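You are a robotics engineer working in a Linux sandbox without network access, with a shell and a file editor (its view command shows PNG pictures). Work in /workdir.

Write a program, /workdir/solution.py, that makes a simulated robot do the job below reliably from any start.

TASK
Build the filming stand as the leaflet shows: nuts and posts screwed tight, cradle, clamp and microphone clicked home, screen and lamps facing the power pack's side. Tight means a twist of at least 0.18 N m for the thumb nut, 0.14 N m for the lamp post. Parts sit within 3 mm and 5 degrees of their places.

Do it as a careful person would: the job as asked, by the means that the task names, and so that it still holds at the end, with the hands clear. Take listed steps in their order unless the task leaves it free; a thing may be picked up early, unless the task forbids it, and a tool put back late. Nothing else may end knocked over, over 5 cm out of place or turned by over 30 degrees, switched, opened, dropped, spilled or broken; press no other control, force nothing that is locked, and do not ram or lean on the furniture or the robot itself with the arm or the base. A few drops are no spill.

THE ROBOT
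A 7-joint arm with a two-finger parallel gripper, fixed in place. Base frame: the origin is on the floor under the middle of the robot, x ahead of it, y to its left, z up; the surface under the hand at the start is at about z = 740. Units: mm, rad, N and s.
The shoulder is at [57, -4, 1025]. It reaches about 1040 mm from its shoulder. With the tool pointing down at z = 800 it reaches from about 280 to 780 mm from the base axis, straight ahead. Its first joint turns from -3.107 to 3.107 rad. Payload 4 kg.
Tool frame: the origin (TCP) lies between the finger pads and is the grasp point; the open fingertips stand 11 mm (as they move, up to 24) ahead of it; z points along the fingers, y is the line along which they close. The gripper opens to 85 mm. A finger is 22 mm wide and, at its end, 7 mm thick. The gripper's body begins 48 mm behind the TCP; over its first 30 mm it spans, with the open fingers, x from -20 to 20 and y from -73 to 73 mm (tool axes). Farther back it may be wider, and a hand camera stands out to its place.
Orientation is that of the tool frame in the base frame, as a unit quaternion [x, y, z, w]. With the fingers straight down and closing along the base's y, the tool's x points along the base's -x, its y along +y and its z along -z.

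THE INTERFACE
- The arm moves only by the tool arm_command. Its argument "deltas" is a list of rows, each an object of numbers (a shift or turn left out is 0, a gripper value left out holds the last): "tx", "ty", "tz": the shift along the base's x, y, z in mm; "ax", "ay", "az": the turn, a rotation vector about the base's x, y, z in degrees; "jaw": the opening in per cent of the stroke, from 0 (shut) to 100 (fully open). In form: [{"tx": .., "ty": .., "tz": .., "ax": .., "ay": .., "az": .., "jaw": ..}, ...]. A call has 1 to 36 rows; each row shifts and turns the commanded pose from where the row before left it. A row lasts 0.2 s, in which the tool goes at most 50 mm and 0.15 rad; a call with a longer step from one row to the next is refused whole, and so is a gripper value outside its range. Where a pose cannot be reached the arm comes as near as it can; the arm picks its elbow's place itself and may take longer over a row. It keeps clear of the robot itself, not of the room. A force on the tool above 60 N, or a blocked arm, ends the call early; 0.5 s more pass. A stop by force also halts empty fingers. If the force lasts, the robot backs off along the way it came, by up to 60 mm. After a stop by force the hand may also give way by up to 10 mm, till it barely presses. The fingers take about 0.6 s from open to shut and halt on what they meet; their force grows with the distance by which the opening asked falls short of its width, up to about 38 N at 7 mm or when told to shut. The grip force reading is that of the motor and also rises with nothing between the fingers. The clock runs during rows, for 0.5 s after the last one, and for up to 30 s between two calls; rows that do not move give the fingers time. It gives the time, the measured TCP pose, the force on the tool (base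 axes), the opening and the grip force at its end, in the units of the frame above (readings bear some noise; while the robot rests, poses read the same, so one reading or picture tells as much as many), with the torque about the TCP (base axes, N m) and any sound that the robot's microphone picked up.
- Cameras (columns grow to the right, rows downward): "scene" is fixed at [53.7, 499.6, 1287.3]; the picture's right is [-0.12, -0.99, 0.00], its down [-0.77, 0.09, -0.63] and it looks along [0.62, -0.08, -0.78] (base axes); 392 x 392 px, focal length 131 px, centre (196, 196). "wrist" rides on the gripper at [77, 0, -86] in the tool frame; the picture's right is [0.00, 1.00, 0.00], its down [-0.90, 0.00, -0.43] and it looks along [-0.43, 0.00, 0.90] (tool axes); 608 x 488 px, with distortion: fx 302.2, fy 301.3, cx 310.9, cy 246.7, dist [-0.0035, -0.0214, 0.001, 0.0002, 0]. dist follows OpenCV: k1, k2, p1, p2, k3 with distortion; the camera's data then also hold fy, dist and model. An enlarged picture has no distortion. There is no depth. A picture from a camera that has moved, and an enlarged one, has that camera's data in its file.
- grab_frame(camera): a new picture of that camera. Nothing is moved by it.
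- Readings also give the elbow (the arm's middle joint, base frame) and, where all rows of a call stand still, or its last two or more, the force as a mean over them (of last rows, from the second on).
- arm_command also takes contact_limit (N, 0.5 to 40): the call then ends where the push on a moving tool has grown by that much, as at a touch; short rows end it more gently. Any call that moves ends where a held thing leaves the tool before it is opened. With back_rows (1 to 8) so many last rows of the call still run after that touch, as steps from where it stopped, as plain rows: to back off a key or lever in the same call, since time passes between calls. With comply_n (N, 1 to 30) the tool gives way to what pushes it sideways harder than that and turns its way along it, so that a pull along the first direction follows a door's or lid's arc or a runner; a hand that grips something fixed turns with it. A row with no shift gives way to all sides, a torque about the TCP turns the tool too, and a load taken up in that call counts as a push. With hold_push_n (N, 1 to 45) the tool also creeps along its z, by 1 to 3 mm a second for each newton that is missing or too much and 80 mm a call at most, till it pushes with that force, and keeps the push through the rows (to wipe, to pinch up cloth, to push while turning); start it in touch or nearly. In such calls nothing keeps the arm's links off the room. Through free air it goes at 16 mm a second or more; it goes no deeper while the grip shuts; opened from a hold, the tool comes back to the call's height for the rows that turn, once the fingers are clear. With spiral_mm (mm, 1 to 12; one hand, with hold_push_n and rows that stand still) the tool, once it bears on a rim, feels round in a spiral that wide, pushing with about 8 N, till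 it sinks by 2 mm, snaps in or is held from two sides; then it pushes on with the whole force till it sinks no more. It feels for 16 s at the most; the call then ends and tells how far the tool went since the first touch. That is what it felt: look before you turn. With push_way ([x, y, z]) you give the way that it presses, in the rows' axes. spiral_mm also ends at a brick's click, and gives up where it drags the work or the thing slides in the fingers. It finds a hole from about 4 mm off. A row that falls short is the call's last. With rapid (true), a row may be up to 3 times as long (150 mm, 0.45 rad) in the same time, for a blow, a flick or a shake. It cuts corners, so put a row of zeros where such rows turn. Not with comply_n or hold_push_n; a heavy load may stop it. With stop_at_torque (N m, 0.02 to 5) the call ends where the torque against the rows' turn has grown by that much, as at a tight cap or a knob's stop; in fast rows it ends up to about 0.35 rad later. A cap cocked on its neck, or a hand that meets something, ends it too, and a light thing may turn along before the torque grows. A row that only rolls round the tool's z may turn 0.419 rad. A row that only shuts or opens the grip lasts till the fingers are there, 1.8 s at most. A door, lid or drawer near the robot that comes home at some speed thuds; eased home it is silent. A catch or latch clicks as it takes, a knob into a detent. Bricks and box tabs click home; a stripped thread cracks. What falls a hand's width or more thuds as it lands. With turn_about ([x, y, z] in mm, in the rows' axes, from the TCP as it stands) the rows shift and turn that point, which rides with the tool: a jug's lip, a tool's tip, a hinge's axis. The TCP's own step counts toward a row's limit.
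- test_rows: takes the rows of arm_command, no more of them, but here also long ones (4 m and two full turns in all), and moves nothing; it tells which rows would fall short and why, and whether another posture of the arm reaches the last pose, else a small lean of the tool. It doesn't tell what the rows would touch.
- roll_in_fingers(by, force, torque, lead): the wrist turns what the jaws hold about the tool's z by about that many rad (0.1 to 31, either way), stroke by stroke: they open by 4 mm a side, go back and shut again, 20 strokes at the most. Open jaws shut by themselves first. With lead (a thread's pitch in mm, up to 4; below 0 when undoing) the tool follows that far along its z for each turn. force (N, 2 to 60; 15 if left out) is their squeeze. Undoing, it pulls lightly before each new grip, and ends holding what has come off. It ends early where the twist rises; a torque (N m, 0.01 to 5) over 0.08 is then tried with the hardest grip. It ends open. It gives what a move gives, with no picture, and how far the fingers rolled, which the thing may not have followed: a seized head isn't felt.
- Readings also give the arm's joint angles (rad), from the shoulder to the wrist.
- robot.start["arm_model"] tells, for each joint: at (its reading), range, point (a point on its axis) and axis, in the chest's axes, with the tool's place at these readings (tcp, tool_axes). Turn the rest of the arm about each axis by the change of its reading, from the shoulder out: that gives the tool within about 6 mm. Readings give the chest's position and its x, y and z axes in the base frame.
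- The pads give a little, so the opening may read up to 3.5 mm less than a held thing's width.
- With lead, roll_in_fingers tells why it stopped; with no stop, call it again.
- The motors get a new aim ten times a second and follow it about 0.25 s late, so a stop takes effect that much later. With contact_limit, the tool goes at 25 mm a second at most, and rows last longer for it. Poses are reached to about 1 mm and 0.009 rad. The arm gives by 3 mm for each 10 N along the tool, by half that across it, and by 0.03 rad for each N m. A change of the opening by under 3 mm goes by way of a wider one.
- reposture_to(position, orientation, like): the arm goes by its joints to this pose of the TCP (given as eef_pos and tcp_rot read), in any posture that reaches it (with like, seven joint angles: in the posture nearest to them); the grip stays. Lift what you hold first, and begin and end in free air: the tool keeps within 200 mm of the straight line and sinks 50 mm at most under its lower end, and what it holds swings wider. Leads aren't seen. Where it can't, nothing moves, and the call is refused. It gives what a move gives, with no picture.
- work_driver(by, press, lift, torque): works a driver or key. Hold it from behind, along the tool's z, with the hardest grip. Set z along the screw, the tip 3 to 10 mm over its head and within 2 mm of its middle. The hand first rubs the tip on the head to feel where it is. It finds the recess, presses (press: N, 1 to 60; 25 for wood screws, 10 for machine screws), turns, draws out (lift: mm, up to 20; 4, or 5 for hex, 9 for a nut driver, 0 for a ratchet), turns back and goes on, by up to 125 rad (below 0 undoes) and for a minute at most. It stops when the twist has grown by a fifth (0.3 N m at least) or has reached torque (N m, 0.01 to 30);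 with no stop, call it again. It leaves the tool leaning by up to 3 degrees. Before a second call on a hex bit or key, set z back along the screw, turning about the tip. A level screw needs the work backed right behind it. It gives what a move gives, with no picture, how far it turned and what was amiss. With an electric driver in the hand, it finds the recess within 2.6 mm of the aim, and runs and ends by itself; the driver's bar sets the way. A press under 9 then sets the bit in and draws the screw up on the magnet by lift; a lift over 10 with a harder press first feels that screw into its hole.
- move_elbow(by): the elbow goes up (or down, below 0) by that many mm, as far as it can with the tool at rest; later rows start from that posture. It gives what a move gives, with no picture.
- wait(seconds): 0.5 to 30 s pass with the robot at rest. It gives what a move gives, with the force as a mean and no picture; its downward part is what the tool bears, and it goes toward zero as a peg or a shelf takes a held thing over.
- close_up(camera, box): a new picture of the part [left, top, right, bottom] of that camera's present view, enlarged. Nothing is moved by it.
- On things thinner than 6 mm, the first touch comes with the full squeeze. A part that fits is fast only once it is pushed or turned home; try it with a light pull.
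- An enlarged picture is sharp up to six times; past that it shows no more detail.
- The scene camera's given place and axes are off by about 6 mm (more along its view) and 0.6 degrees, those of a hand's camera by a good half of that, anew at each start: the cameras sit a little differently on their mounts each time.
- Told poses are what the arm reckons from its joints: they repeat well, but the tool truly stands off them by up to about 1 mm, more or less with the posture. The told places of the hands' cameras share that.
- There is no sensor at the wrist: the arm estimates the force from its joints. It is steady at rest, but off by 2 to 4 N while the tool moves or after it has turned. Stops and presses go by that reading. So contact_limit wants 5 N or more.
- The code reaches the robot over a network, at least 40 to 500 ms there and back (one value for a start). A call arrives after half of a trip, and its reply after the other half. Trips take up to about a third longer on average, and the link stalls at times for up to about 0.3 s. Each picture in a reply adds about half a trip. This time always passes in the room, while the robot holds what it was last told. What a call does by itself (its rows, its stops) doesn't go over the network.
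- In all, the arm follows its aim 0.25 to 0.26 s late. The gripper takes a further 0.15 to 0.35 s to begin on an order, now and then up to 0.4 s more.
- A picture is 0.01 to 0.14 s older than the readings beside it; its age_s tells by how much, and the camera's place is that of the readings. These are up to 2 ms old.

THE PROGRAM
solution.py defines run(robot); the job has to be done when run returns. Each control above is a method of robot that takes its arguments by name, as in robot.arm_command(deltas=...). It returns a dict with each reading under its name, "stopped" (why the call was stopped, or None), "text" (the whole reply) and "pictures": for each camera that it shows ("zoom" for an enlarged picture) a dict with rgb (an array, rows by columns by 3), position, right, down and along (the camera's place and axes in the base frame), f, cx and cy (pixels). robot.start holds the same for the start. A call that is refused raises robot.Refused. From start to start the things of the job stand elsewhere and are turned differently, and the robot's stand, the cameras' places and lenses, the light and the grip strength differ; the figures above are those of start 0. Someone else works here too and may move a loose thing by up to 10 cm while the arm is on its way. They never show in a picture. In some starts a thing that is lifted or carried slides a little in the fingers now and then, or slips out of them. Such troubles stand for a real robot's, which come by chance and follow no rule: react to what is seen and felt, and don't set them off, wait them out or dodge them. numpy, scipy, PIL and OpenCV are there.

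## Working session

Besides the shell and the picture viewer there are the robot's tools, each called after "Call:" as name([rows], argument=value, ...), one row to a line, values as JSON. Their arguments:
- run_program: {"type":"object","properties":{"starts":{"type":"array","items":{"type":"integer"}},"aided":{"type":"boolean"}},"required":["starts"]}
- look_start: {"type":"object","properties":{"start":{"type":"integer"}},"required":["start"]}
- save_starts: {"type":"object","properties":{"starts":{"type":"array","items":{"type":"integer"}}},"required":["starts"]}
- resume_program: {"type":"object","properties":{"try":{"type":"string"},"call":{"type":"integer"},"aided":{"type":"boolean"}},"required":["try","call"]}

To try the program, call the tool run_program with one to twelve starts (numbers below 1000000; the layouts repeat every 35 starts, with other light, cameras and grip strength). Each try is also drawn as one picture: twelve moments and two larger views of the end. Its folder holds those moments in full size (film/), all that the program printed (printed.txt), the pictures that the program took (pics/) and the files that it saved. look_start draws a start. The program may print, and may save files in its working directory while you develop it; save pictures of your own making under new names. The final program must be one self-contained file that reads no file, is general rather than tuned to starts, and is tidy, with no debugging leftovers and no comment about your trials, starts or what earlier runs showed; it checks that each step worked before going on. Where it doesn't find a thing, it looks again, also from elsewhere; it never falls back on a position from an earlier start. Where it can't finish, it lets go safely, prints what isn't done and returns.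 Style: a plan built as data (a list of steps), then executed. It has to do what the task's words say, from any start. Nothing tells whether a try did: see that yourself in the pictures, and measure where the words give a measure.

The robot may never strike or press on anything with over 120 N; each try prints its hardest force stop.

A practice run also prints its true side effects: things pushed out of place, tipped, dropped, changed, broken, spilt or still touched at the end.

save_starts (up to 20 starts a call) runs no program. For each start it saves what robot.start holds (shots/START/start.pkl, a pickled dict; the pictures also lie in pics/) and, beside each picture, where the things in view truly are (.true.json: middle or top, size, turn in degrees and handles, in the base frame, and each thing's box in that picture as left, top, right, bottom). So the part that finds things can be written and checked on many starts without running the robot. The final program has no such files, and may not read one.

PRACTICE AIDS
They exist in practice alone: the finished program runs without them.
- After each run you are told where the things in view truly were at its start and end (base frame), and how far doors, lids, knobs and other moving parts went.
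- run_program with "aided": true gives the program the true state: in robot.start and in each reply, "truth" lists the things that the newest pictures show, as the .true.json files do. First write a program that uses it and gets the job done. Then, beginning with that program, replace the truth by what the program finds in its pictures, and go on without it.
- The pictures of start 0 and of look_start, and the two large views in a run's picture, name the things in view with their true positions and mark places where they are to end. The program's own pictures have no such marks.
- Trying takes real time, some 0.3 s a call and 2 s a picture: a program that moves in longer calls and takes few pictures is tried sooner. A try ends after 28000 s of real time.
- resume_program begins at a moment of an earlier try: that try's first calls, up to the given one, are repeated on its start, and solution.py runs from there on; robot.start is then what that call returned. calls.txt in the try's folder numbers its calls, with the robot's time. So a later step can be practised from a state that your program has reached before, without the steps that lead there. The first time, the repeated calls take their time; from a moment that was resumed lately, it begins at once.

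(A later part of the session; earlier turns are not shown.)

```bash
cd /workdir && cat src/c_vision.py
```

```text
# ---------------------------------------------------------------- pictures

CAMERA_IN_TOOL = shift(76.8, 0, -86.7) @ turn(y=-25.5) @ turn(z=90)


class Mount:
    """How the wrist camera truly sits, against its told pose."""

    def __init__(self):
        self.pose = np.eye(4)


def camera_pose(picture):
    pose = shift(*picture["position"])
    pose[:3, :3] = Rotation.from_matrix(np.c_[picture["right"], picture["down"], picture["along"]]).as_matrix()
    return pose


def table_colour(rgb):
    """The colour of the picture's light, greyish ground."""
    pixels = rgb[::4, ::4].reshape(-1, 3) + 1
    richness = np.ptp(pixels, axis=1) / pixels.max(axis=1)
    pixels = pixels[richness <= max(0.3, np.percentile(richness, 20))]
    value = pixels.mean(axis=1)
    return np.median(pixels[value > 0.6 * np.percentile(value, 90)], axis=0)


class View:
    """An enlarged (hence undistorted) picture of the wrist camera."""

    def __init__(self, picture, mount, opening):
        self.rgb = picture["rgb"]
        self.size = np.array(self.rgb.shape[1::-1])
        self.focal = picture["f"]
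        self.centre = np.array([picture["cx"], picture["cy"]]) - 0.5
        self.told = camera_pose(picture)
        self.tool = self.told @ inverse(CAMERA_IN_TOOL)
        self.mount = mount
        self.fingers = [(FINGER, self.tool @ pose) for pose in finger_poses(opening)]
        self.tone = np.log(cv2.GaussianBlur(self.rgb.astype(np.float32), (0, 0), 0.8) + 20)
        self.grain = float(np.median(np.abs(self.tone[:, 2:] - self.tone[:, :-2]))) / 2

    @property
    def pose(self):
        return self.told @ self.mount.pose

    @cached_property
    def colours(self):
        """For each colour's name, where the picture shows it."""
        plain = cv2.GaussianBlur(self.rgb.astype(np.float32), (0, 0), 1.2)
        hue, richness, value = cv2.split(cv2.cvtColor(plain / table_colour(plain), cv2.COLOR_RGB2HSV))

        def tint(low, high, least):
            return ((hue - low) % 360 < high - low) & (richness > least) & (value > 0.2)

        masks = {"red": tint(-20, 18, 0.3), "wood": tint(16, 40, 0.17), "yellow": tint(36, 66, 0.15) | (value > 1.5),
                 "teal": tint(160, 200, 0.12), "blue": tint(205, 245, 0.2), "white": (richness < 0.13) & (value > 1.15),
                 "grey": (richness < 0.3) & (value > 0.28), "dark": value < 0.72, "plain": richness < 0.3,
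                 "printed": cv2.blur(np.max(self.ridges, axis=0), (41, 41)) > 90, "any": value >= 0}
        return {name: mask.astype(np.uint8) for name, mask in masks.items()}

    @cached_property
    def ridges(self):
        """How clear an edge there is at each pixel (0 to 255), for each of eight directions."""
        dx, dy = (cv2.Sobel(self.tone, cv2.CV_32F, *order) / 8 for order in ((1, 0), (0, 1)))
        lean = [cv2.GaussianBlur(part.mean(axis=2), (0, 0), 1.0) for part in (dy * dy - dx * dx, -2 * dx * dy)]
        power, direction = np.hypot(*lean), np.degrees(np.arctan2(lean[1], lean[0])) / 2
        clear = 255 * power / (power + (0.012 + 1.5 * self.grain) ** 2)
        return [(clear * (np.abs(wrapped(direction - 22.5 * i, 180)) < 20)).astype(np.uint8) for i in range(8)]

    def eye(self, frame):
        return carry(inverse(frame), self.pose[:3, 3])

    def project(self, points):
        """Pixels and depths of points in the base frame."""
        local = carry(inverse(self.pose), points)
        depth = np.maximum(local[..., 2], 1.0)
        return local[..., :2] / depth[..., None] * self.focal + self.centre, depth

    def ground(self, pixels, z):
        """Where the rays through these pixels meet the level z."""
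        pose = self.pose
        rays = np.c_[(pixels - self.centre) / self.focal, np.ones(len(pixels))] @ pose[:3, :3].T
        return pose[:3, 3] + rays * ((z - pose[2, 3]) / np.minimum(rays[:, 2:], -1e-3))

    def shows(self, points, screens=()):
        """Which points are in the picture and not behind one of the screens, (shape, pose) each."""
        pixels, _ = self.project(points)
        seen = ((pixels > 2) & (pixels < self.size - 3)).all(axis=-1)
        for shape, pose in screens:
            seen[seen] = ~shape.hides(carry(inverse(pose), points[seen]), self.eye(pose))
        return seen

    def sample(self, image, pixels):
        flat = pixels.reshape(len(pixels), -1, 2).astype(np.float32)
        found = cv2.remap(image, flat, None, cv2.INTER_LINEAR, borderMode=cv2.BORDER_REPLICATE)
        return found.reshape(pixels.shape[:-1] + image.shape[2:])


class Trace:
    """A model's outline in one view, with the picture's edges within reach (mm) across it."""

    def __init__(self, view, shape, pose, reach, screens=()):
        points, strokes = shape.outline(view.eye(pose))
        points, strokes = carry(pose, points), strokes @ pose[:3, :3].T
        seen = view.shows(points, screens)
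        self.share = seen.mean() if len(seen) else 0.0
        self.points = points[seen]
        if not seen.any():
            return
        self.pixels, depth = view.project(self.points)
        along = view.project(self.points + strokes[seen])[0] - self.pixels
        self.weights = np.linalg.norm(along, axis=1) + 1e-6
        along /= self.weights[:, None]
        self.weights /= self.weights.mean()
        across = along[:, ::-1] * [-1, 1]
        self.scale = view.focal / np.median(depth)
        slant = -((self.pixels - view.centre) * across).sum(axis=1) / view.focal
        self.slopes = np.c_[across, slant] @ view.pose[:3, :3].T * (view.focal / depth)[:, None]
        self._find_edges(view, along, across, int(reach * self.scale) + 4)

    def _find_edges(self, view, along, across, span):
        steps = np.arange(-span - 2.0, span + 3)
        grid = (self.pixels[:, None, None] + across[:, None, None] * steps[None, :, None, None]
                + along[:, None, None] * np.array([-2.0, 0, 2])[None, None, :, None])
        tone = view.sample(view.tone, grid)
        profile = tone.mean(axis=2)
        slope = np.sqrt((((profile[:, 2:] - profile[:, :-2]) / 2) ** 2).mean(axis=2))
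        skew = np.sqrt((((tone[:, 2:-2, 2] - tone[:, 2:-2, 0]) / 4) ** 2).mean(axis=2))
        before, here, after = slope[:, :-2], slope[:, 1:-1], slope[:, 2:]
        peak = (here > before) & (here >= after)
        self.offsets = steps[2:-2] + peak * (after - before) / np.maximum(4 * here - 2 * before - 2 * after, 1e-9)
        clear = np.maximum(here - 1.2 * skew - 1.2 * view.grain, 0) ** 2
        self.strengths = peak * clear / (clear + (0.008 + view.grain) ** 2)
        self.contrasts = np.minimum(here / 0.1, 1) ** 0.5

    def pull(self, moved, blur):
        """For each point, how far (pixels) the edges near it are, and how much that counts."""
        misses = self.offsets - moved[:, None]
        near = self.strengths * self.contrasts * np.exp(-0.5 * (misses / blur) ** 2)
        total = near.sum(axis=1) + 1e-9
        return (near * misses).sum(axis=1) / total, self.weights * total / (total + 0.25)

    def hits(self):
        """For each point, how well an edge lies on it, from 0 to 1."""
        slack = 0.7 + 0.35 * self.scale
        return (self.strengths * np.exp(-0.5 * (self.offsets / slack) ** 2)).max(axis=1)


def leverage(trace, frame):
    """How far the outline moves across itself (pixels) for shifts and turns in the frame's axes."""
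    slopes = trace.slopes @ frame[:3, :3]
    return np.c_[slopes, np.radians(np.cross(carry(inverse(frame), trace.points), slopes))]


def nudge(change):
    return shift(*change[:3]) @ turn(*change[3:])


def solve(terms, spread, strayed, blur):
    """The change that lays the traces on their edges; terms are (trace, leverage) each.

    spread tells how uncertain each unknown was, strayed how far it has been changed so far.
    """
    stiffness = 1 / np.maximum(spread, 1e-4) ** 2
    change = np.zeros(len(spread))
    for _ in range(4):
        matrix, vector = np.diag(stiffness), -stiffness * (strayed + change)
        for trace, lever in terms:
            width = max(blur * trace.scale, 0.8)
            misses, weights = trace.pull(lever @ change, width)
            weighted = lever.T * weights / (width ** 2 * max(3.0, len(weights) / 60))
            matrix += weighted @ lever
            vector += weighted @ misses
        change += np.linalg.solve(matrix, vector)
    return change


def blurs(reach):
    """Ever narrower widths (mm) in which an edge draws the outline."""
    return [b for b in (5.0, 3.2, 2.0, 1.3, 0.8, 0.5) if b <= reach * 0.7] + [0.35, 0.3]


def fit(shape, pose, views, spread, reach=3.0, screens=(), frame=None):
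    """Refines a pose. spread: how far it may be off, as shifts and turns in the frame's axes."""
    frame = pose if frame is None else frame
    within = inverse(frame) @ pose
    strayed = np.zeros(6)
    for blur in blurs(reach):
        traces = [Trace(v, shape, frame @ within, 3 * blur, [*v.fingers, *screens]) for v in views]
        change = solve([(t, leverage(t, frame)) for t in traces if t.share], np.array(spread, float), strayed, blur)
        strayed += change
        frame = frame @ nudge(change)
    return frame @ within


def edge_match(shape, pose, view, screens=()):
    """The share of the outline that lies on edges, and the share of it that is in view."""
    trace = Trace(view, shape, pose, 0.8, [*view.fingers, *screens])
    return (float(np.average(trace.hits(), weights=trace.weights)) if trace.share else 0.0), trace.share


def likeness(shape, pose, views, screens=()):
    """How well the views show the shape in this pose, from 0 to 1, by its edges and its colours."""
    scores, weights = [0.0], [0.03]
    for view in views:
        edges, share = edge_match(shape, pose, view, screens)
        spots, colours = shape.surface(view.eye(pose))
        spots = carry(pose, spots)
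        seen = view.shows(spots, [*view.fingers, *screens])
        if share and seen.any():
            columns, rows = view.project(spots[seen])[0].round().astype(int).T
            names, counts = np.unique(colours[seen], return_counts=True)
            agreed = [view.colours[name][rows, columns][colours[seen] == name].mean() for name in names]
            scores.append(edges * np.average(agreed, weights=np.sqrt(counts)))
            weights.append(share ** 2)
    return float(np.average(scores, weights=weights))


def search_step(shape):
    return float(np.clip(shape.radius / 14, 3, 10))


def candidates(shape, stance, period, view, middle, radius, count):
    """Rough poses, within radius of middle, in which the view may show the shape.

    stance gives its tilt and height; after a turn by period about the vertical it looks the same.
    """
    step = search_step(shape)
    ticks = np.arange(-radius, radius + step, step)
    places = np.stack(np.meshgrid(ticks, ticks, [0.0]), axis=-1).reshape(-1, 3)
    places = places[np.linalg.norm(places, axis=1) < radius + step] + [middle[0], middle[1], 0]
    places = places[view.shows(places + stance[:3, 3])]
    if not len(places):
        return []
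    size = int(0.5 * step * view.focal / np.median(view.project(places + stance[:3, 3])[1])) * 2 + 1
    brush = cv2.getStructuringElement(cv2.MORPH_ELLIPSE, (size, size))
    ridges = np.array([cv2.blur(cv2.dilate(ridge, brush), (size, size)) for ridge in view.ridges])
    colours = {name: cv2.dilate(view.colours[name], brush) for name in set(shape.spot_colours)}

    def look_up(image, points, unseen, *layers):
        pixels = view.project(points)[0].round().astype(int)
        kept = np.clip(pixels, 0, view.size - 1)
        return np.where((kept == pixels).all(axis=-1), image[(*layers, kept[..., 1], kept[..., 0])], unseen)

    found = []
    for yaw in np.linspace(0, period, int(np.radians(period) * shape.radius / (1.6 * step)) + 1, endpoint=False):
        pose = turn(z=yaw) @ stance
        spots, names = shape.surface(carry(inverse(pose), [0, 0, 5000]))
        left, agreed = places, np.ones(len(places))
        for name in sorted(set(names), key=lambda n: colours[n].mean()):
            some = carry(pose, thinned(spots[names == name], 14))
            hopeful = look_up(colours[name], left[:, None] + thinned(some, 3), 0.7).mean(axis=1) > 0.4
            left, agreed = left[hopeful], agreed[hopeful]
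            agreed = agreed * look_up(colours[name], left[:, None] + some, 0.7).mean(axis=1)
            left, agreed = left[agreed > 0.6], agreed[agreed > 0.6]
        tiles = (left[:, :2] // (25 * step)) @ [1000, 1]
        for tile in np.unique(tiles):
            here = left[tiles == tile]
            typical = shift(*here.mean(axis=0)) @ pose
            points, strokes = (thinned(a, 70) for a in shape.outline(view.eye(typical)))
            along = view.project(carry(typical, points + strokes))[0] - view.project(carry(typical, points))[0]
            layers = np.round(np.arctan2(along[:, 1], along[:, 0]) * 8 / np.pi).astype(int) % 8
            edges = look_up(ridges, here[:, None] + carry(pose, points), 70, layers)
            scores = np.average(edges, axis=1, weights=np.linalg.norm(along, axis=1)) * agreed[tiles == tile]
            found.append((scores.max(), shift(*here[scores.argmax()]) @ pose))
    best = []
    for _, pose in sorted(found, key=lambda item: -item[0])[:60]:
        if all(length(pose[:3, 3] - other[:3, 3]) > 4 * step or length(difference(pose, other)[3:]) > 40 for other in best):
            best.append(pose)
    return best[:count]


def settle(shape, pose, views, reach, screens=(), rise=0.0, tilt=0.0, spin=None):
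    """Refines the pose of a thing that stands on a level surface."""
    spin = np.degrees(reach / shape.radius) if spin is None else spin
    return fit(shape, pose, views, (reach, reach, rise, tilt, tilt, spin), reach, screens, shift(*pose[:3, 3]))


def red_strips(view, level):
    """Middles of the red patches that, at this level, have about the cross bar's size; the likeliest first."""
    red, green, blue = cv2.split(view.rgb.astype(np.float32) + 4)
    found = []
    for ratio in (1.5, 2.0, 2.6):
        mask = (red > ratio * np.maximum(green, blue)) & (green - blue < 0.22 * (red - blue))
        _, labels, sizes, _ = cv2.connectedComponentsWithStats(mask.astype(np.uint8))
        for label in np.flatnonzero(sizes[1:, cv2.CC_STAT_AREA] >= 20) + 1:
            points = view.ground(np.argwhere(labels == label)[:, ::-1], level)
            middle, sides, _ = cv2.minAreaRect(points[:, :2].astype(np.float32))
            miss = np.abs(np.sort(sides)[::-1] - (BAR.high - BAR.low)[:2]) @ [1 / 60, 1 / 15]
            found.append((miss, np.array([*middle, level])))
    return [middle for miss, middle in sorted(found, key=lambda item: item[0]) if miss < 3]


def calibrate(mount, sightings, reach):
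    """Refines the mount and the poses together; sightings are (shape, pose, views, spread, screens) each."""
    poses = [pose for _, pose, *_ in sightings]
    spread = np.r_[np.hstack([s[3] for s in sightings]), 4, 4, 4, 0.5, 0.5, 0.5]
    strayed = np.zeros(len(spread))
    for blur in blurs(reach) + [0.2]:
        terms = []
        for i, (shape, _, views, _, screens) in enumerate(sightings):
            for view in views:
                trace = Trace(view, shape, poses[i], 3 * blur, screens or view.fingers)
                if trace.share:
                    lever = np.zeros((len(trace.points), len(spread)))
                    lever[:, 6 * i:6 * i + 6] = leverage(trace, poses[i])
                    lever[:, -6:] = -leverage(trace, view.pose)
                    terms.append((trace, lever))
        change = solve(terms, spread, strayed, blur)
        strayed += change
        poses = [pose @ nudge(change[6 * i:6 * i + 6]) for i, pose in enumerate(poses)]
        mount.pose = mount.pose @ nudge(change[-6:])
    return poses
```

```bash
cd /workdir && cat src/d_arm.py src/e_scene.py
```

```text
# ---------------------------------------------------------------- the arm

SHOULDER = np.array([60.0, 0.0, 1025.0])
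UPPER_ARM, FOREARM, HAND_LENGTH = 421.0, 314.5, 310.0
FULL_OPENING = 85.2


class Trouble(Exception):
    """Something did not go as meant."""


def bearing(point):
    return heading(point - SHOULDER)


def pointing_down(yaw):
    """The tool's orientation with the fingers straight down and the camera looking toward this heading."""
    return turn(z=yaw) @ turn(y=180)


def polar(pose, roll_near=-180.0):
    """A tool pose as bearing, distance, height, roll and two leans, all as the shoulder has them."""
    local = turn(z=-bearing(pose[:3, 3])) @ shift(*-SHOULDER) @ pose
    lean = rotation_vector(turn_onto(-UP, local[:3, 2]))
    roll = heading(-(turn(*-lean) @ local)[:3, 0])
    return np.array([bearing(pose[:3, 3]), local[0, 3], local[2, 3], roll_near + wrapped(roll - roll_near), *lean[:2]])


def from_polar(values):
    around, out, height, roll, sideways, forward = values
    return shift(*SHOULDER) @ turn(z=around) @ shift(out, 0, height) @ turn(sideways, forward) @ pointing_down(roll)


def wrist_of(pose):
    return carry(pose, [0, 0, -HAND_LENGTH]) - SHOULDER


def reachable(pose, stretch=727.0):
    wrist = wrist_of(pose)
    span = length(wrist)
    if not (258 < span < stretch and length(wrist[:2]) > 120 and abs(polar(pose)[3] + 180) < 165):
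        return False
    dip = np.arcsin(wrist[2] / span) - np.arccos((span ** 2 + FOREARM ** 2 - UPPER_ARM ** 2) / (2 * span * FOREARM))
    forearm = np.r_[wrist[:2] / length(wrist[:2]) * np.cos(dip), np.sin(dip)]
    return angle_between(forearm, pose[:3, 2]) < 112


def drawn_in(pose, stretch=727.0):
    """The pose, shifted toward the shoulder as far as the arm's length wants."""
    wrist = wrist_of(pose)
    excess = max(0.0, 1 - np.sqrt(max(stretch ** 2 - wrist[2] ** 2, 1.0)) / length(wrist[:2]))
    return shift(*-excess * wrist[:2]) @ pose


def pointing_at(point, distance, roll):
    """A tool pose that points at the point from this far, as upright as the arm's reach allows."""
    for lean in sorted(range(-55, 31, 5), key=abs):
        pose = shift(*point) @ turn(z=bearing(point)) @ turn(y=lean) @ pointing_down(roll) @ shift(z=-distance)
        if reachable(pose, 715):
            return pose
    return None


def straight(start, goal, step):
    """Poses from start (not among them) to goal, at most step mm apart."""
    change = difference(goal, start)
    count = int(max(length(change[:3]) / step, length(change[3:]) / min(8.0, step))) + 1
    return [shift(*(start[:3, 3] + change[:3] * i / count)) @ turn(*(change[3:] * i / count)) @ shift(*-start[:3, 3]) @ start
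            for i in range(1, count + 1)]


class Arm:
    """The robot, moved by tool poses."""

    def __init__(self, robot):
        self.robot = robot
        self.mount = Mount()
        self.lens = robot.start["pictures"]["wrist"]
        self.reply = robot.start
        self.offset = camera_pose(self.lens) @ inverse(CAMERA_IN_TOOL)[:, 3] - [*robot.start["eef_pos"], 1]
        self.pose = self.measured()
        self.heard = ""

    @property
    def opening(self):
        return self.reply["gripper_width"]

    def measured(self):
        pose = shift(*(self.reply["eef_pos"] + self.offset[:3]))
        pose[:3, :3] = Rotation.from_quat(self.reply["tcp_rot"]).as_matrix()
        return pose

    def call(self, control, **arguments):
        self.reply = getattr(self.robot, control)(**arguments)
        self.pose = self.measured()
        self.heard += self.reply["text"]
        return self.reply

    def follow(self, poses, opening=None, **options):
        """Leads the tool through the poses, one a row. Tells why it stopped short, if it did."""
        for first in range(0, len(poses), 36):
            chunk = poses[first:first + 36]
            rows = [dict(zip(("tx", "ty", "tz", "ax", "ay", "az"), difference(pose, before).round(4).tolist()))
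                    for before, pose in zip([self.pose, *chunk], chunk)]
            if opening is not None:
                rows[0]["jaw"] = float(np.clip(100 * opening / FULL_OPENING, 0, 100))
            if self.call("arm_command", deltas=rows, **options)["stopped"]:
                return self.reply["stopped"]
            if "hold_push_n" not in options:
                miss = difference(self.pose, chunk[-1])
                if length(miss[:3]) > 6 or length(miss[3:]) > 3:
                    return "it fell short"
                self.pose = chunk[-1]
        return None

    def move(self, goal, step=20.0, **options):
        return self.follow(straight(self.pose, goal, step), **options)

    def stay(self, rows=1, **options):
        return self.follow([self.pose] * rows, **options)

    def roll(self, angle, lead=0.0, step=23.0, **options):
        """Turns the tool about its own axis, advancing by lead for a full turn."""
        angles = np.linspace(0, angle, int(abs(angle) / step) + 2)[1:]
        return self.follow([self.pose @ turn(z=a) @ shift(z=lead * a / 360) for a in angles], **options)

    def unfold(self):
        """Brings an arm that is bent over backward into the usual posture, with its first joint toward the tool."""
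        joints, around = self.reply["joint angles"], bearing(self.pose[:3, 3])
        if min(joints[1::2]) < 0 and abs(wrapped(np.degrees(joints[0]) + around)) > 60 or min(joints[3::2]) < 0:
            pose = shift(*self.pose[:3, 3]) @ shift(z=60) @ pointing_down(around - 90)
            self.call("reposture_to", position=pose[:3, 3].tolist(),
                      orientation=Rotation.from_matrix(pose[:3, :3]).as_quat().tolist(),
                      like=[float(-np.radians(around)), 0.3, 0, 1.4, 0, 1.4, 1.6])

    def swing(self, start, goal):
        """Poses on a bow about the shoulder from start (not among them) to goal."""
        first, last = polar(start, np.degrees(self.reply["joint angles"][6]) - 180), polar(goal)
        count = 1
        while True:
            poses = [drawn_in(from_polar(values)) for values in np.linspace(first, last, count + 1)]
            steps = np.array([difference(b, a) for a, b in zip(poses, poses[1:])])
            excess = max(np.linalg.norm(steps[:, :3], axis=1).max() / 44, np.linalg.norm(steps[:, 3:], axis=1).max() / 7.8)
            if excess <= 1:
                return poses[1:]
            count = int(count * excess) + 1

    def picture(self, points=None, margin=6.0):
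        """A view of these points and margin mm around them; with none, of all that is ahead of the fingers."""
        size = np.array(self.lens["rgb"].shape[1::-1])
        frame = size * [[0.15, 0], [0.87, 0.72]]
        if points is not None:
            local = carry(inverse(self.pose @ CAMERA_IN_TOOL @ self.mount.pose), points)
            scale = self.lens["f"] / np.maximum(local[:, 2:], 30)
            pixels = local[:, :2] * scale + [self.lens["cx"], self.lens["cy"]]
            low, high = np.clip([(pixels - margin * scale).min(axis=0), (pixels + margin * scale).max(axis=0)], 0, size)
            half = size * max(((high - low) / size).max(), 0.2) / 2
            middle = np.clip((low + high) / 2, half, size - half)
            frame = np.array([middle - half, middle + half])
        reply = self.robot.close_up(camera="wrist", box=frame.round().astype(int).ravel().tolist())
        view = View(reply["pictures"]["zoom"], self.mount, self.opening)
        log("   picture: pose off by", difference(view.tool, self.pose))  #dev
        self.pose = view.tool
        self.offset[:3] += 0.2 * (view.tool[:3, 3] - self.reply["eef_pos"] - self.offset[:3])
        return view


# ---------------------------------------------------------------- what is known of the table

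@dataclass(eq=False)
class Thing:
    """holder is the thing that it sits in or on, if any."""
    kind: Kind
    pose: np.ndarray
    holder: "Thing" = None
    fitted: bool = False

    @property
    def body(self):
        return self.kind.shape, self.pose

    @property
    def middle(self):
        return carry(self.pose, self.kind.shape.middle)

    @property
    def corners(self):
        return carry(self.pose, self.kind.shape.corners)


def gap(bodies, others, enough=25.0):
    """The least distance between two sets of bodies, (shape, pose) each; enough, if it is more."""
    for shape, pose in bodies:
        for other, other_pose in others:
            between = inverse(pose) @ other_pose
            if length(carry(between, other.middle) - shape.middle) - shape.radius - other.radius < enough:
                for one, points in ((shape, carry(between, other.skin)), (other, carry(inverse(between), shape.skin))):
                    near = points[np.maximum(one.low - points, points - one.high).max(axis=1) < enough]
                    enough = min(enough, one.distance(near).min(initial=enough))
    return enough


def lowest(bodies):
    return min(carry(pose, shape.corners)[:, 2].min() for shape, pose in bodies)


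def hand(pose, *openings):
    return [(PALM, pose)] + [(FINGER, pose @ finger) for opening in openings
                             for finger in finger_poses(min(opening, FULL_OPENING))]


class Scene:
    """level is the table's height, front the heading of the foot's long side."""

    def __init__(self):
        self.level = 740.0
        self.front = 0.0
        self.things = []

    def named(self, name):
        return [thing for thing in self.things if thing.kind.name == name]

    def lacks(self, name):
        return len(self.named(name)) < KINDS[name].count

    def bodies(self, *apart):
        return [thing.body for thing in self.things if thing not in apart]

    def riders(self, thing):
        """All that sits in or on the thing."""
        return [each for rider in self.things if rider.holder is thing for each in (rider, *self.riders(rider))]

    def place(self, thing, pose):
        for rider in self.riders(thing):
            rider.pose = pose @ inverse(thing.pose) @ rider.pose
        thing.pose = pose

    def forget(self, thing):
        gone = [thing, *self.riders(thing)]
        self.things = [other for other in self.things if other not in gone]

    def screens(self, body, views, *apart):
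        """The bodies that may stand between this one and the camera."""
        shape, pose = body
        sights = np.vstack([np.linspace(carry(pose, shape.middle), view.pose[:3, 3], 20) for view in views])
        return [(other, at) for other, at in self.bodies(*apart)
                if other.distance(carry(inverse(at), sights)).min() < shape.radius + 5]

    def measure(self, thing, views, reach, least=0.0, **freedom):
        """Corrects a standing thing's pose by the views, unless it scores under least in them. Tells its score."""
        screens = self.screens(thing.body, views, thing)
        if not thing.kind.period and abs(thing.pose[2, 2]) > 0.9:
            freedom["spin"] = 0
        pose = settle(*thing.body, views, reach, screens, **freedom)
        score = likeness(thing.kind.shape, pose, views, screens)
        log("   measure", thing.kind.name, len(views), difference(pose, thing.pose), score, edge_match(thing.kind.shape, pose, views[-1], screens), snap(views[-1], (thing.kind.shape, pose), screens))  #dev
        if score >= least:
            self.place(thing, pose)
        return score

    def tell_front(self, thing, views):
        """Turns the thing's pose round if the views show its marks on the other side."""
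        screens = self.screens(thing.body, views, thing)
        poses = [settle(thing.kind.shape, thing.pose @ turn(z=angle), views, 2, screens) for angle in (0, 180)]
        log("   front", thing.kind.name, [round(likeness(thing.kind.shape, pose, views, screens), 2) for pose in poses], brief(poses[0]))  #dev
        thing.pose = max(poses, key=lambda pose: likeness(thing.kind.shape, pose, views, screens))

    def review(self, view, middle):
        """Checks the loose things near middle against the view; forgets those that are gone, and tells them."""
        gone = []
        for thing in list(self.things):
            if not thing.fitted and thing.kind.grips and length(thing.middle - middle) < 140:
                share = edge_match(*thing.body, view, self.screens(thing.body, [view], thing))[1]
                if share > 0.4 and self.measure(thing, [view], 4, 0.4) < 0.27:
                    gone.append(thing)
        for thing in gone:
            holder = thing.holder
            moved = holder in self.things and not holder.fitted and self.measure(holder, [view], 4, 0.4) < 0.27
            self.forget(holder if moved else thing)
        return gone

    def sightings(self, shape, stance, fan, views, middle, radius):
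        """Poses, with their scores, in which the views show the shape within radius of middle."""
        found = []
        for view in views:
            for pose in candidates(shape, turn(z=self.front - fan / 2) @ stance, fan, view, middle, radius, 3):
                pose = settle(shape, pose, [view], search_step(shape))
                known = any(length(pose[:3, 3] - other[:3, 3]) < 2 and (fan < 360 or pose[:3, 0] @ other[:3, 0] > 0)
                            for _, other in found)
                if not known and likeness(shape, pose, [view]) > 0.3:
                    showing = [v for v in views if v is view or v.shows(pose[None, :3, 3])[0]]
                    pose = settle(shape, pose, showing, 2.0)
                    found.append((likeness(shape, pose, showing, self.screens((shape, pose), showing)), pose))
        return found

    def scan(self, names, views, middle, radius):
        """Looks for those of the named groups that are missing, and notes what it finds."""
        found = [(score, pose, GROUPS[name]) for name in names if self.lacks(name) for score, pose in self.sightings(
            GROUPS[name].shape, shift(z=self.level), GROUPS[name].fan, views, middle, radius)]
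        for score, pose, group in sorted(found, key=lambda item: -item[0]):
            things = [Thing(KINDS[name], pose @ at) for name, at in group.unseen + group.members]
            if score > 0.42 and self.lacks(things[0].kind.name) and gap([(group.shape, pose)], self.bodies(), 0) > -2:
                log("   found", group.members[0][0], score, brief(pose))  #dev
                self.things.append(things[0])
                for thing in sorted(things[1:], key=lambda t: -likeness(*t.body, views, [things[0].body])):
                    if self.lacks(thing.kind.name):
                        thing.holder = things[0]
                        self.things.append(thing)
        for block in self.named("cradle block"):
            top = self.level + CRADLE_BLOCK.high[2]
            self.scan_for(KINDS["cradle"], [shift(z=top), shift(z=top - CRADLE.low[2])], views, block.middle, 70, block)

    def scan_for(self, kind, stances, views, middle, radius, holder=None):
        """Notes a missing part in the likeliest of these stances."""
        if not self.lacks(kind.name):
            return
        found = [(score, pose) for stance in stances for score, pose in self.sightings(
            kind.shape, stance, kind.period if abs(stance[2, 2]) > 0.99 else 360, views, middle, radius)
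            if gap([(kind.shape, pose)], self.bodies(holder), 0) > -3]
        score, pose = max(found, key=lambda item: item[0], default=(0, None))
        log("   scan for", kind.name, [(round(s, 2), brief(p)) for s, p in sorted(found, key=lambda i: -i[0])[:4]])  #dev
        if score > 0.38:
            self.things.append(Thing(kind, pose, holder))

    def scan_fallen(self, kind, views, middle, radius):
        """Looks for a missing part on the table and on the foot, whichever way up it lies."""
        levels = self.level, self.level + FOOT.solids[0].corners[:, 2].max()
        self.scan_for(kind, [shift(z=level) @ stance for level in levels for stance in kind.stances], views, middle, radius)

    def free_places(self, part):
        """Points on the table among the known things, the roomiest and handiest first."""
        rim = ConvexHull([thing.middle[:2] for thing in self.things if thing.kind.name != "leaflet"])
        ticks = [np.arange(low, high, 20) for low, high in zip(rim.min_bound, rim.max_bound)]
        places = np.stack(np.meshgrid(*ticks, [self.level]), axis=-1).reshape(-1, 3)
        places = places[(places[:, :2] @ rim.equations[:, :2].T + rim.equations[:, 2]).max(axis=1) < -15]
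        room = np.min([shape.distance(carry(inverse(pose), places + 5 * UP)) for shape, pose in self.bodies(part)], axis=0)
        out = np.linalg.norm((places - SHOULDER)[:, :2], axis=1)
        merit = (np.minimum(room, part.kind.shape.radius + 50) - np.maximum(np.abs(out - 570) - 90, 0)
                 - np.linalg.norm(places - part.middle, axis=1) / 30)
        return [places[i] for i in np.argsort(-merit) if room[i] > part.kind.shape.radius + 8]
```

```bash
cd /workdir && sed -n 1,420p src/f_builder.py
```

```text
# ---------------------------------------------------------------- grasps

@dataclass
class Grasp:
    """hold is the tool's pose in the part's frame; goal is the pose that the part is to be given."""
    grip: Grip
    hold: np.ndarray
    opening: float
    goal: np.ndarray


def grasp_poses(part, leans):
    """Tool poses at which the fingers close on the part, each with its cost and its grip, the cheapest first."""
    options = []
    for grip in part.kind.grips:
        for way in grip.headings:
            closing = (part.pose @ turn(z=way))[:3, 0]
            if abs(closing[2]) < 0.2:
                upright = shift(*carry(part.pose, grip.point)) @ pointing_down(heading(closing) - 90)
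                awkward = grip.cost + abs(polar(upright)[3] + 180) / 60 + 100 * abs(closing[2])
                options += [(awkward + abs(lean) + 6 * abs(cant) + 2 * (grip.depth - depth), grip, upright, lean, cant, depth)
                            for lean in leans for cant in ((0, -4, 4, -8, 8) if len(leans) > 1 else (0,))
                            for depth in (grip.depth, grip.depth / 2, 0.5, -2.5)
                            if depth * np.cos(np.radians(lean)) + PAD.high[0] * np.sin(np.radians(abs(lean))) > 1.5]
    for cost, grip, upright, lean, cant, depth in sorted(options, key=lambda option: option[0]):
        yield cost, grip, upright @ turn(y=lean) @ turn(x=cant) @ shift(z=depth - fingertip(grip.width))


def squared(hold, grip):
    """The hold, once the pads have drawn the part into their middle and laid it flat against themselves."""
    closing = max((turn(z=way)[:3, 0] for way in grip.headings), key=lambda way: way @ hold[:3, 1])
    hold = shift(*grip.point) @ turn_onto(hold[:3, 1], closing) @ inverse(shift(*grip.point)) @ hold
    return hold @ shift(y=carry(inverse(hold), grip.point)[1])


def choose_grasp(scene, part, goals, leans):
    """The best grasp that is free both where the part is and at one of the goals, or None."""
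    all_others = scene.bodies(part, *scene.riders(part))
    others = scene.bodies(part, part.holder, *scene.riders(part))
    best, least = None, np.inf
    for cost, grip, pose in grasp_poses(part, leans):
        if cost >= least:
            break
        shut = hand(pose, grip.width)
        if (not reachable(pose) or not reachable(shift(z=20) @ pose, 729) or lowest(shut) < scene.level + 0.5
                or gap(shut, all_others, 1) < 0.3 or gap([(PALM, pose)], [part.body], 3) < 3):
            continue
        tightness, spare = min((2 * (12 - gap(hand(pose, grip.width + spare), others, 12)) + (20 - spare) / 2, spare)
                               for spare in (9, 20))
        if cost + tightness >= least or gap(hand(pose, grip.width + spare), others, 1) < 1:
            continue
        hold = inverse(part.pose) @ pose
        ends = [(goal @ squared(hold, grip), goal) for goal in goals]
        for end, goal in sorted(ends, key=lambda item: abs(polar(item[0])[3] + 170)):
            fingers = hand(end, grip.width, grip.width + 10)
            if reachable(end) and lowest(fingers) > scene.level + 0.5 and gap(fingers, all_others, 1) > 0.3:
                best, least = Grasp(grip, hold, min(grip.width + spare, FULL_OPENING), goal), cost + tightness
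                break
    log("  grasp cost", least, best and (best.grip.point, best.grip.width, best.opening, polar(part.pose @ best.hold)))  #dev
    return best


# ---------------------------------------------------------------- the work

ALL_LEANS = range(-50, 51, 5)
PITCH = 1.25


@dataclass
class Step:
    """A part goes onto the thing named base, with its origin at seat in that thing's frame.

    depth: how far it goes in from the first touch; thread: how much of that is screwed; twist: what makes it tight (N m).
    """
    name: str
    kind: str
    base: str
    seat: tuple
    depth: float
    click: bool = False
    thread: float = 0.0
    twist: float = 0.0


class Builder:
    def __init__(self, robot):
        self.arm = Arm(robot)
        self.scene = Scene()
        self.built = {}
        self.held = None
        self.grasp = None
        self.in_hand = None

    # ------------------------------------------------------------ getting about

    def load(self, pose):
        """The bodies that ride with the tool at this pose."""
        return hand(pose, self.arm.opening) + ([(self.held.kind.shape, pose @ self.in_hand)] if self.held else [])

    def travel(self, goal, opening=None):
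        """Goes up, across and down to the goal, high enough to clear all that is known."""
        arm, others = self.arm, self.scene.bodies(self.held)
        for height in range(75, 400, 25):
            start, end = (drawn_in(shift(z=max(0.0, self.scene.level + height - lowest(self.load(pose)))) @ pose)
                          for pose in (arm.pose, goal))
            across = arm.swing(start, end)
            if all(gap(self.load(pose), others, 14) >= 14 for pose in [start, *across]):
                break
        else:
            raise Trouble("there is no free way")
        path = straight(arm.pose, start, 25) + across + straight(end, goal, 25)
        stopped = arm.follow(path, opening)
        log("  travel", brief(goal), "height", height, "rows", len(path), stopped, state(arm) if stopped else "")  #dev
        self.feel_part()
        if stopped:
            raise Trouble(f"the arm stopped on its way ({stopped})")

    def look_at(self, point, distance, roll=None):
        """A wide view of the point from above, with the tool rolled as nearly as it can be."""
        wish = polar(self.arm.pose)[3] if roll is None else wrapped(roll + 180) - 180
        for roll in sorted(range(-340, -19, 20), key=lambda r: abs(r - wish)):
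            for farther in (0, 40, 80):
                pose = pointing_at(point, distance + farther, roll)
                if pose is not None and gap(self.load(pose) + hand(pose, FULL_OPENING), self.scene.bodies(self.held)) >= 25:
                    self.travel(pose, None if self.held else FULL_OPENING)
                    return self.arm.picture()
        raise Trouble("a place is out of sight")

    # ------------------------------------------------------------ finding things

    def work_places(self):
        """Points near the red cross bar, which shows from afar; the foot stands beside it."""
        arm, level = self.arm, self.scene.level
        under_hand = np.array([*arm.pose[:2, 3], level])
        strips = [strip for picture in arm.robot.start["pictures"].values()
                  for strip in red_strips(View(picture, Mount(), FULL_OPENING), level)[:1]]
        for strip in strips:
            yield strip - 110 * turn(z=bearing(strip))[:3, 0]
        for roll in (-30, -130, -230, -330):
            strips += red_strips(self.look_at(under_hand, 400, roll), level)[:1]
        for strip in (*strips[::-1], under_hand):
            for aside in (0, -50, 50):
                yield strip - 150 * turn(z=bearing(strip) + aside)[:3, 0]

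    def find_foot(self):
        for place in self.work_places():
            if 280 < length((place - SHOULDER)[:2]) < 800:
                self.scene.scan(["foot"], [self.look_at(place, 310, -70)], place, 260)
                for foot in self.scene.named("foot"):
                    if self.calibrate_on(foot):
                        self.built["foot"] = foot
                        foot.fitted = True
                        return
                    self.scene.forget(foot)
        raise Trouble("the foot is nowhere to be seen")

    def calibrate_on(self, foot):
        """Learns how the camera sits, from the finger pads and from the foot seen all round."""
        arm, views, sightings = self.arm, [], []
        for roll in (-80, -180, -280):
            views.append(self.look_at(foot.pose[:3, 3], 190, roll))
            if roll != -180:
                view = arm.picture(np.vstack([carry(pose, PAD.corners) for _, pose in views[-1].fingers]))
                links = [(LINKS, pose) for _, pose in view.fingers]
                sightings += [(PAD, pose, [view], (0.1, 0.1, 0.2, 0, 0, 0), links) for _, pose in view.fingers]
        for reach in (8, 8, 2):
            foot.pose = calibrate(arm.mount, [(FOOT, foot.pose, views, (8, 8, 3, 0, 0, 3), ())] + sightings, reach)[0]
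        match = np.mean([edge_match(*foot.body, view)[0] for view in views])
        log("mount", difference(arm.mount.pose, np.eye(4)), "foot", brief(foot.pose), match, [round(float(Trace(s[2][0], PAD, s[1], 0.8, s[4]).hits().mean()), 2) for s in sightings])  #dev
        if match < 0.5:
            arm.mount.pose = np.eye(4)
            return False
        self.scene.level, self.scene.front = foot.pose[2, 3], heading(foot.pose[:3, 0])
        return True

    def survey(self, distance=300, roll=-330):
        """Looks over the table round the foot and notes what stands there. Tells the views."""
        foot = self.built["foot"]
        spots = [(x, -110) for x in (-360, -120, 120, 360)] + [(x, 150) for x in (360, 120, -120, -360)]
        views = []
        for x, y in spots:
            with suppress(Trouble):
                views.append(self.look_at(carry(foot.pose, [x, y, 0]), distance, roll))
        self.scene.scan(GROUPS, views, foot.middle, 620)
        return views

    def seek(self, kind, place):
        """Looks for a part round the place where it was last."""
        place = np.array([*place[:2], self.scene.level])
        views = [self.look_at(place, 290, roll) for roll in (-120, -240)]
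        self.scene.scan([name for name in GROUPS if name.startswith(kind.name)], views, place, 200)
        self.scene.scan_fallen(kind, views, place, 240)

    def find_stand(self):
        """Corrects the pose of the foot with all that is built on it."""
        foot = self.built["foot"]
        views = [self.look_at(foot.middle, 260, roll) for roll in (-120, -240)]
        if self.scene.measure(foot, views, 6, 0.5) < 0.5:
            found = Scene().sightings(FOOT, shift(z=self.scene.level), 360, views, foot.middle, 150)
            score, pose = max(found, key=lambda item: item[0], default=(0, None))
            if score > likeness(*foot.body, views) + 0.1:
                self.scene.place(foot, pose)

    def study(self, part):
        """Measures a part from near by and checks its neighbours. Tells the views, or None if something had moved."""
        scene = self.scene
        views = [self.look_at(part.middle, 170)]
        gone = scene.review(views[0], part.middle)
        for thing in gone:
            log("  GONE", thing.kind.name)  #dev
            self.seek(thing.kind, thing.middle)
        if gone:
            return None
        if part.kind.two_faced:
            across = heading(part.pose[:3, 1]) - bearing(part.middle)
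            views += [self.look_at(part.middle, 85, across + side) for side in (0, 180)]
            scene.measure(part, views, 3, 0.3, rise=1, tilt=1)
            if part.kind.period == 360:
                scene.tell_front(part, views[1:])
        return views

    def find(self, kind):
        """A loose part of this kind, with the views in which it was measured."""
        for sweep in (None, None, None, (300, -180), None, (220, -60), None):
            loose = [part for part in self.scene.named(kind.name) if not part.fitted]
            if loose:
                views = self.study(loose[0])
                if views:
                    return loose[0], views
            elif sweep:
                self.scene.scan_fallen(kind, self.survey(*sweep), self.built["foot"].middle, 620)
        raise Trouble(f"no {kind.name} is to be seen")

    # ------------------------------------------------------------ holding

    def close_on(self, part, grasp, views):
        arm, scene = self.arm, self.scene
        self.travel(part.pose @ grasp.hold @ shift(z=-42), grasp.opening)
        for last in (False, True):
            views = [*views, arm.picture(part.corners)]
            before = part.middle
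            if not last and (scene.measure(part, views[-1:], 3, 0.3) < 0.3 or length(part.middle - before) > 4):
                raise Trouble(f"the {part.kind.name} has moved")
            scene.measure(part, views, 2, rise=1)
            if not last and arm.move(part.pose @ grasp.hold, 4, contact_limit=10):
                log("  blocked", difference(arm.pose, part.pose @ grasp.hold), state(arm))  #dev
                if length(difference(arm.pose, part.pose @ grasp.hold)[:3]) > 3:
                    raise Trouble(f"something is in the way to the {part.kind.name}")
        arm.stay(3, opening=0)
        arm.pose = arm.measured()
        log("  shut", difference(inverse(arm.pose) @ part.pose, inverse(grasp.hold)), state(arm))  #dev
        if not max(grasp.grip.width - 4, grasp.grip.width / 2) < arm.opening < grasp.grip.width + 2.5:
            arm.stay(opening=grasp.opening)
            raise Trouble(f"the fingers missed the {part.kind.name}")
        self.held, self.grasp = part, grasp
        self.in_hand = inverse(squared(inverse(part.pose) @ arm.pose, grasp.grip))

    def lift(self, height):
        stopped = self.arm.move(drawn_in(shift(z=height) @ self.arm.pose, 730), 5, contact_limit=16)
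        log("  lifted", stopped, state(self.arm))  #dev
        self.feel_part()
        if stopped:
            raise Trouble(f"the {self.held.kind.name} is caught")
        self.held.holder = None

    def feel_part(self):
        if self.held and self.arm.opening < 0.55 * self.grasp.grip.width:
            raise Trouble(f"the {self.held.kind.name} has slipped out")

    def watch_part(self, view):
        """Follows a part that has slid in the fingers."""
        part = self.held
        shape = part.kind.shape
        frame = view.tool @ shift(*carry(self.in_hand, self.grasp.grip.point))

        def fitted(change, spread, reach):
            pose = fit(shape, frame @ change @ inverse(frame) @ view.tool @ self.in_hand, [view], spread, reach, frame=frame)
            return edge_match(shape, pose, view)[0], pose

        kept = fitted(np.eye(4), (0.1, 0.1, 0.1, 0.1, 0.2, 0.2), 0.5)[0]
        changes = [shift(z=z) @ turn(y=pitch) for z in (0, -3, 3, 7) for pitch in (0, -7, 7)]
        match, pose = max((fitted(change, (0.7, 0.1, 2, 0.1, 4, 0.2), 3) for change in changes[:1 if kept > 0.65 else None]),
                          key=lambda item: item[0])
        log("   hold", "SLID" if match > kept + 0.12 else "", difference(inverse(view.tool) @ pose, self.in_hand), kept, match, snap(view, (shape, pose)))  #dev
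        if match > kept + 0.12:
            self.in_hand = inverse(view.tool) @ pose
        part.pose = view.tool @ self.in_hand

    def height_over(self, goal):
        return (self.arm.measured() @ self.in_hand)[2, 3] - goal[2, 3]

    def over(self, goal, height):
        """The tool pose that holds the part this high above the goal."""
        return shift(z=height) @ goal @ inverse(self.in_hand)

    def lower(self, goal, heights, force=7.0):
        """Lowers the part by way of these heights, till it touches."""
        stopped = self.arm.follow([self.over(goal, height) for height in heights], contact_limit=force)
        log("  lowered", bool(stopped), difference(self.arm.measured() @ self.in_hand, goal), state(self.arm))  #dev
        self.feel_part()

    def let_go(self, pose):
        """Leaves the part, which now has this pose, and draws the hand back."""
        self.scene.place(self.held, pose)
        self.held = None
        self.arm.stay(opening=self.grasp.grip.width + 10)
        self.draw_back()

    def draw_back(self):
        self.arm.move(drawn_in(self.arm.pose @ shift(z=-45)), 8)

    def set_down(self, goal):
        arm, part = self.arm, self.held
        self.travel(self.over(goal, 40))
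        self.watch_part(arm.picture(carry(arm.pose @ self.in_hand, part.kind.shape.corners), 10))
        self.lower(goal, [*range(40, 5, -5), *np.arange(4, -8, -1.5)])
        if self.height_over(goal) > 8:
            raise Trouble("something lies where the part was to be set down")
        self.let_go(goal)

    def take(self, step):
        """Takes a part in a grasp that suits its seat; one that is too far or has toppled is set down anew first."""
        kind = KINDS[step.kind]
        for _ in range(4):
            part, views = self.find(kind)
            seats = [self.seat_of(step) @ twin for twin in kind.twins]
            direct = choose_grasp(self.scene, part, seats, [0] if step.thread else ALL_LEANS)
            self.close_on(part, direct or self.choose_regrasp(part), views)
            self.lift(step.depth + 10 if part.holder and part.holder.fitted else 20)
            if direct:
                return
            self.set_down(self.grasp.goal)
        raise Trouble(f"the {kind.name} can't be brought into a good grasp")

    def choose_regrasp(self, part):
        """A grasp to stand the part upright in a free place, or else to lay it on its side there."""
        for stance in part.kind.stances:
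            if stance[2, 2] > min(part.pose[2, 2] + 0.5, 0.9):
                for place in self.scene.free_places(part)[:9:4]:
                    goals = [shift(*place) @ turn(z=yaw) @ shift(*-carry(stance, part.kind.shape.middle)[:2]) @ stance
                             for yaw in range(0, 360, 45)]
                    grasp = choose_grasp(self.scene, part, goals, ALL_LEANS)
                    if grasp:
                        return grasp
        raise Trouble(f"the {part.kind.name} can't be grasped where it is")

    # ------------------------------------------------------------ fitting

    def seat_of(self, step):
        base = self.built[step.base]
        guide = base if base.kind.period >= 180 else self.built["foot"]
        return shift(*carry(base.pose, step.seat)) @ turn(z=heading(guide.pose[:3, 0]))

    def goal_of(self, step):
        """That one of the seat's like poses which the grasp was chosen for."""
        seats = [self.seat_of(step) @ twin for twin in KINDS[step.kind].twins]
        return max(seats, key=lambda seat: seat[:3, 0] @ self.grasp.goal[:3, 0])

    def aim(self, step, doubting):
        """Brings the part just above its seat, with both measured in the same pictures."""
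        arm, shape, base = self.arm, self.held.kind.shape, self.built[step.base]
        views = []
        self.travel(self.over(self.goal_of(step), max(step.depth + 28, self.scene.level + 75 - self.seat_of(step)[2, 3])))
        for height in (step.depth + 7, step.depth + 3):
            seat = carry(self.goal_of(step), shape.corners * [1, 1, 0])
            views.append(arm.picture(np.vstack([seat, carry(arm.pose @ self.in_hand, shape.corners)]), 18))
            self.watch_part(views[-1])
            views[-1].fingers.append(self.held.body)
            self.scene.measure(base, views, 2, spin=1 if base.kind.name == "lamp" else 0.1)
            match, share = edge_match(*base.body, views[-1], self.scene.screens(base.body, views, base))
            if doubting and share > 0.1 and match < 0.3:
                raise Trouble(f"the {step.base} has moved")
            arm.move(self.over(self.goal_of(step), height), 5, contact_limit=10)
            self.feel_part()
        arm.pose = arm.measured()

    def insert(self, step):
        """Lowers the part onto its seat or its thread; where it bears on a rim, it feels for the way in."""
        arm, goal = self.arm, self.goal_of(step)

        def home():
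            return "snap" in arm.heard if step.click else self.height_over(goal) < step.thread + 1.8

        arm.heard = ""
        entry = np.arange(step.depth + 3, max(step.depth - 6, step.thread + 3), -1.5)
        self.lower(goal, [*entry, *np.arange(entry[-1] - 3, step.thread + 3, -4), *(step.thread + np.arange(3, -5, -1.5))])
        for _ in range(2):
            if not home():
                arm.stay(8, hold_push_n=22 if step.click else 9, spiral_mm=3, push_way=[0, 0, -1])
                log("  spiral", difference(arm.measured() @ self.in_hand, goal), state(arm))  #dev
                self.feel_part()
        if not home():
            raise Trouble(f"the {step.kind} did not go in")

    def run_down(self, step):
        """Spins the part most of the way down its thread, in long strokes with a light grip."""
        arm, width = self.arm, self.grasp.grip.width
        left = 360 * step.thread / PITCH - 100
        for _ in range(12):
            begin = polar(arm.pose)[3]
            arm.roll(min(left, begin + 337), PITCH, stop_at_torque=0.3)
            left -= begin - polar(arm.pose)[3]
            log("  stroke", left, self.height_over(self.seat_of(step)), state(arm))  #dev
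            arm.stay(opening=width + 9)
            arm.roll(-30 * int(((-22 if left > 20 else -90) - polar(arm.pose)[3]) / 30))
            if left <= 20:
                return
            arm.stay(opening=width - 5)

    def tighten(self, step):
        """Turns the part on till its twist stops the wrist, then firms it up by as much as that reading may err."""
        def stops(by, torque):
            reply = self.arm.call("roll_in_fingers", by=by, force=25, torque=torque, lead=PITCH)
            log("  rolled", by, torque, self.height_over(self.seat_of(step)), state(self.arm))  #dev
            return "torque asked" in reply["text"]

        stopped = 0
        for _ in range(6):
```

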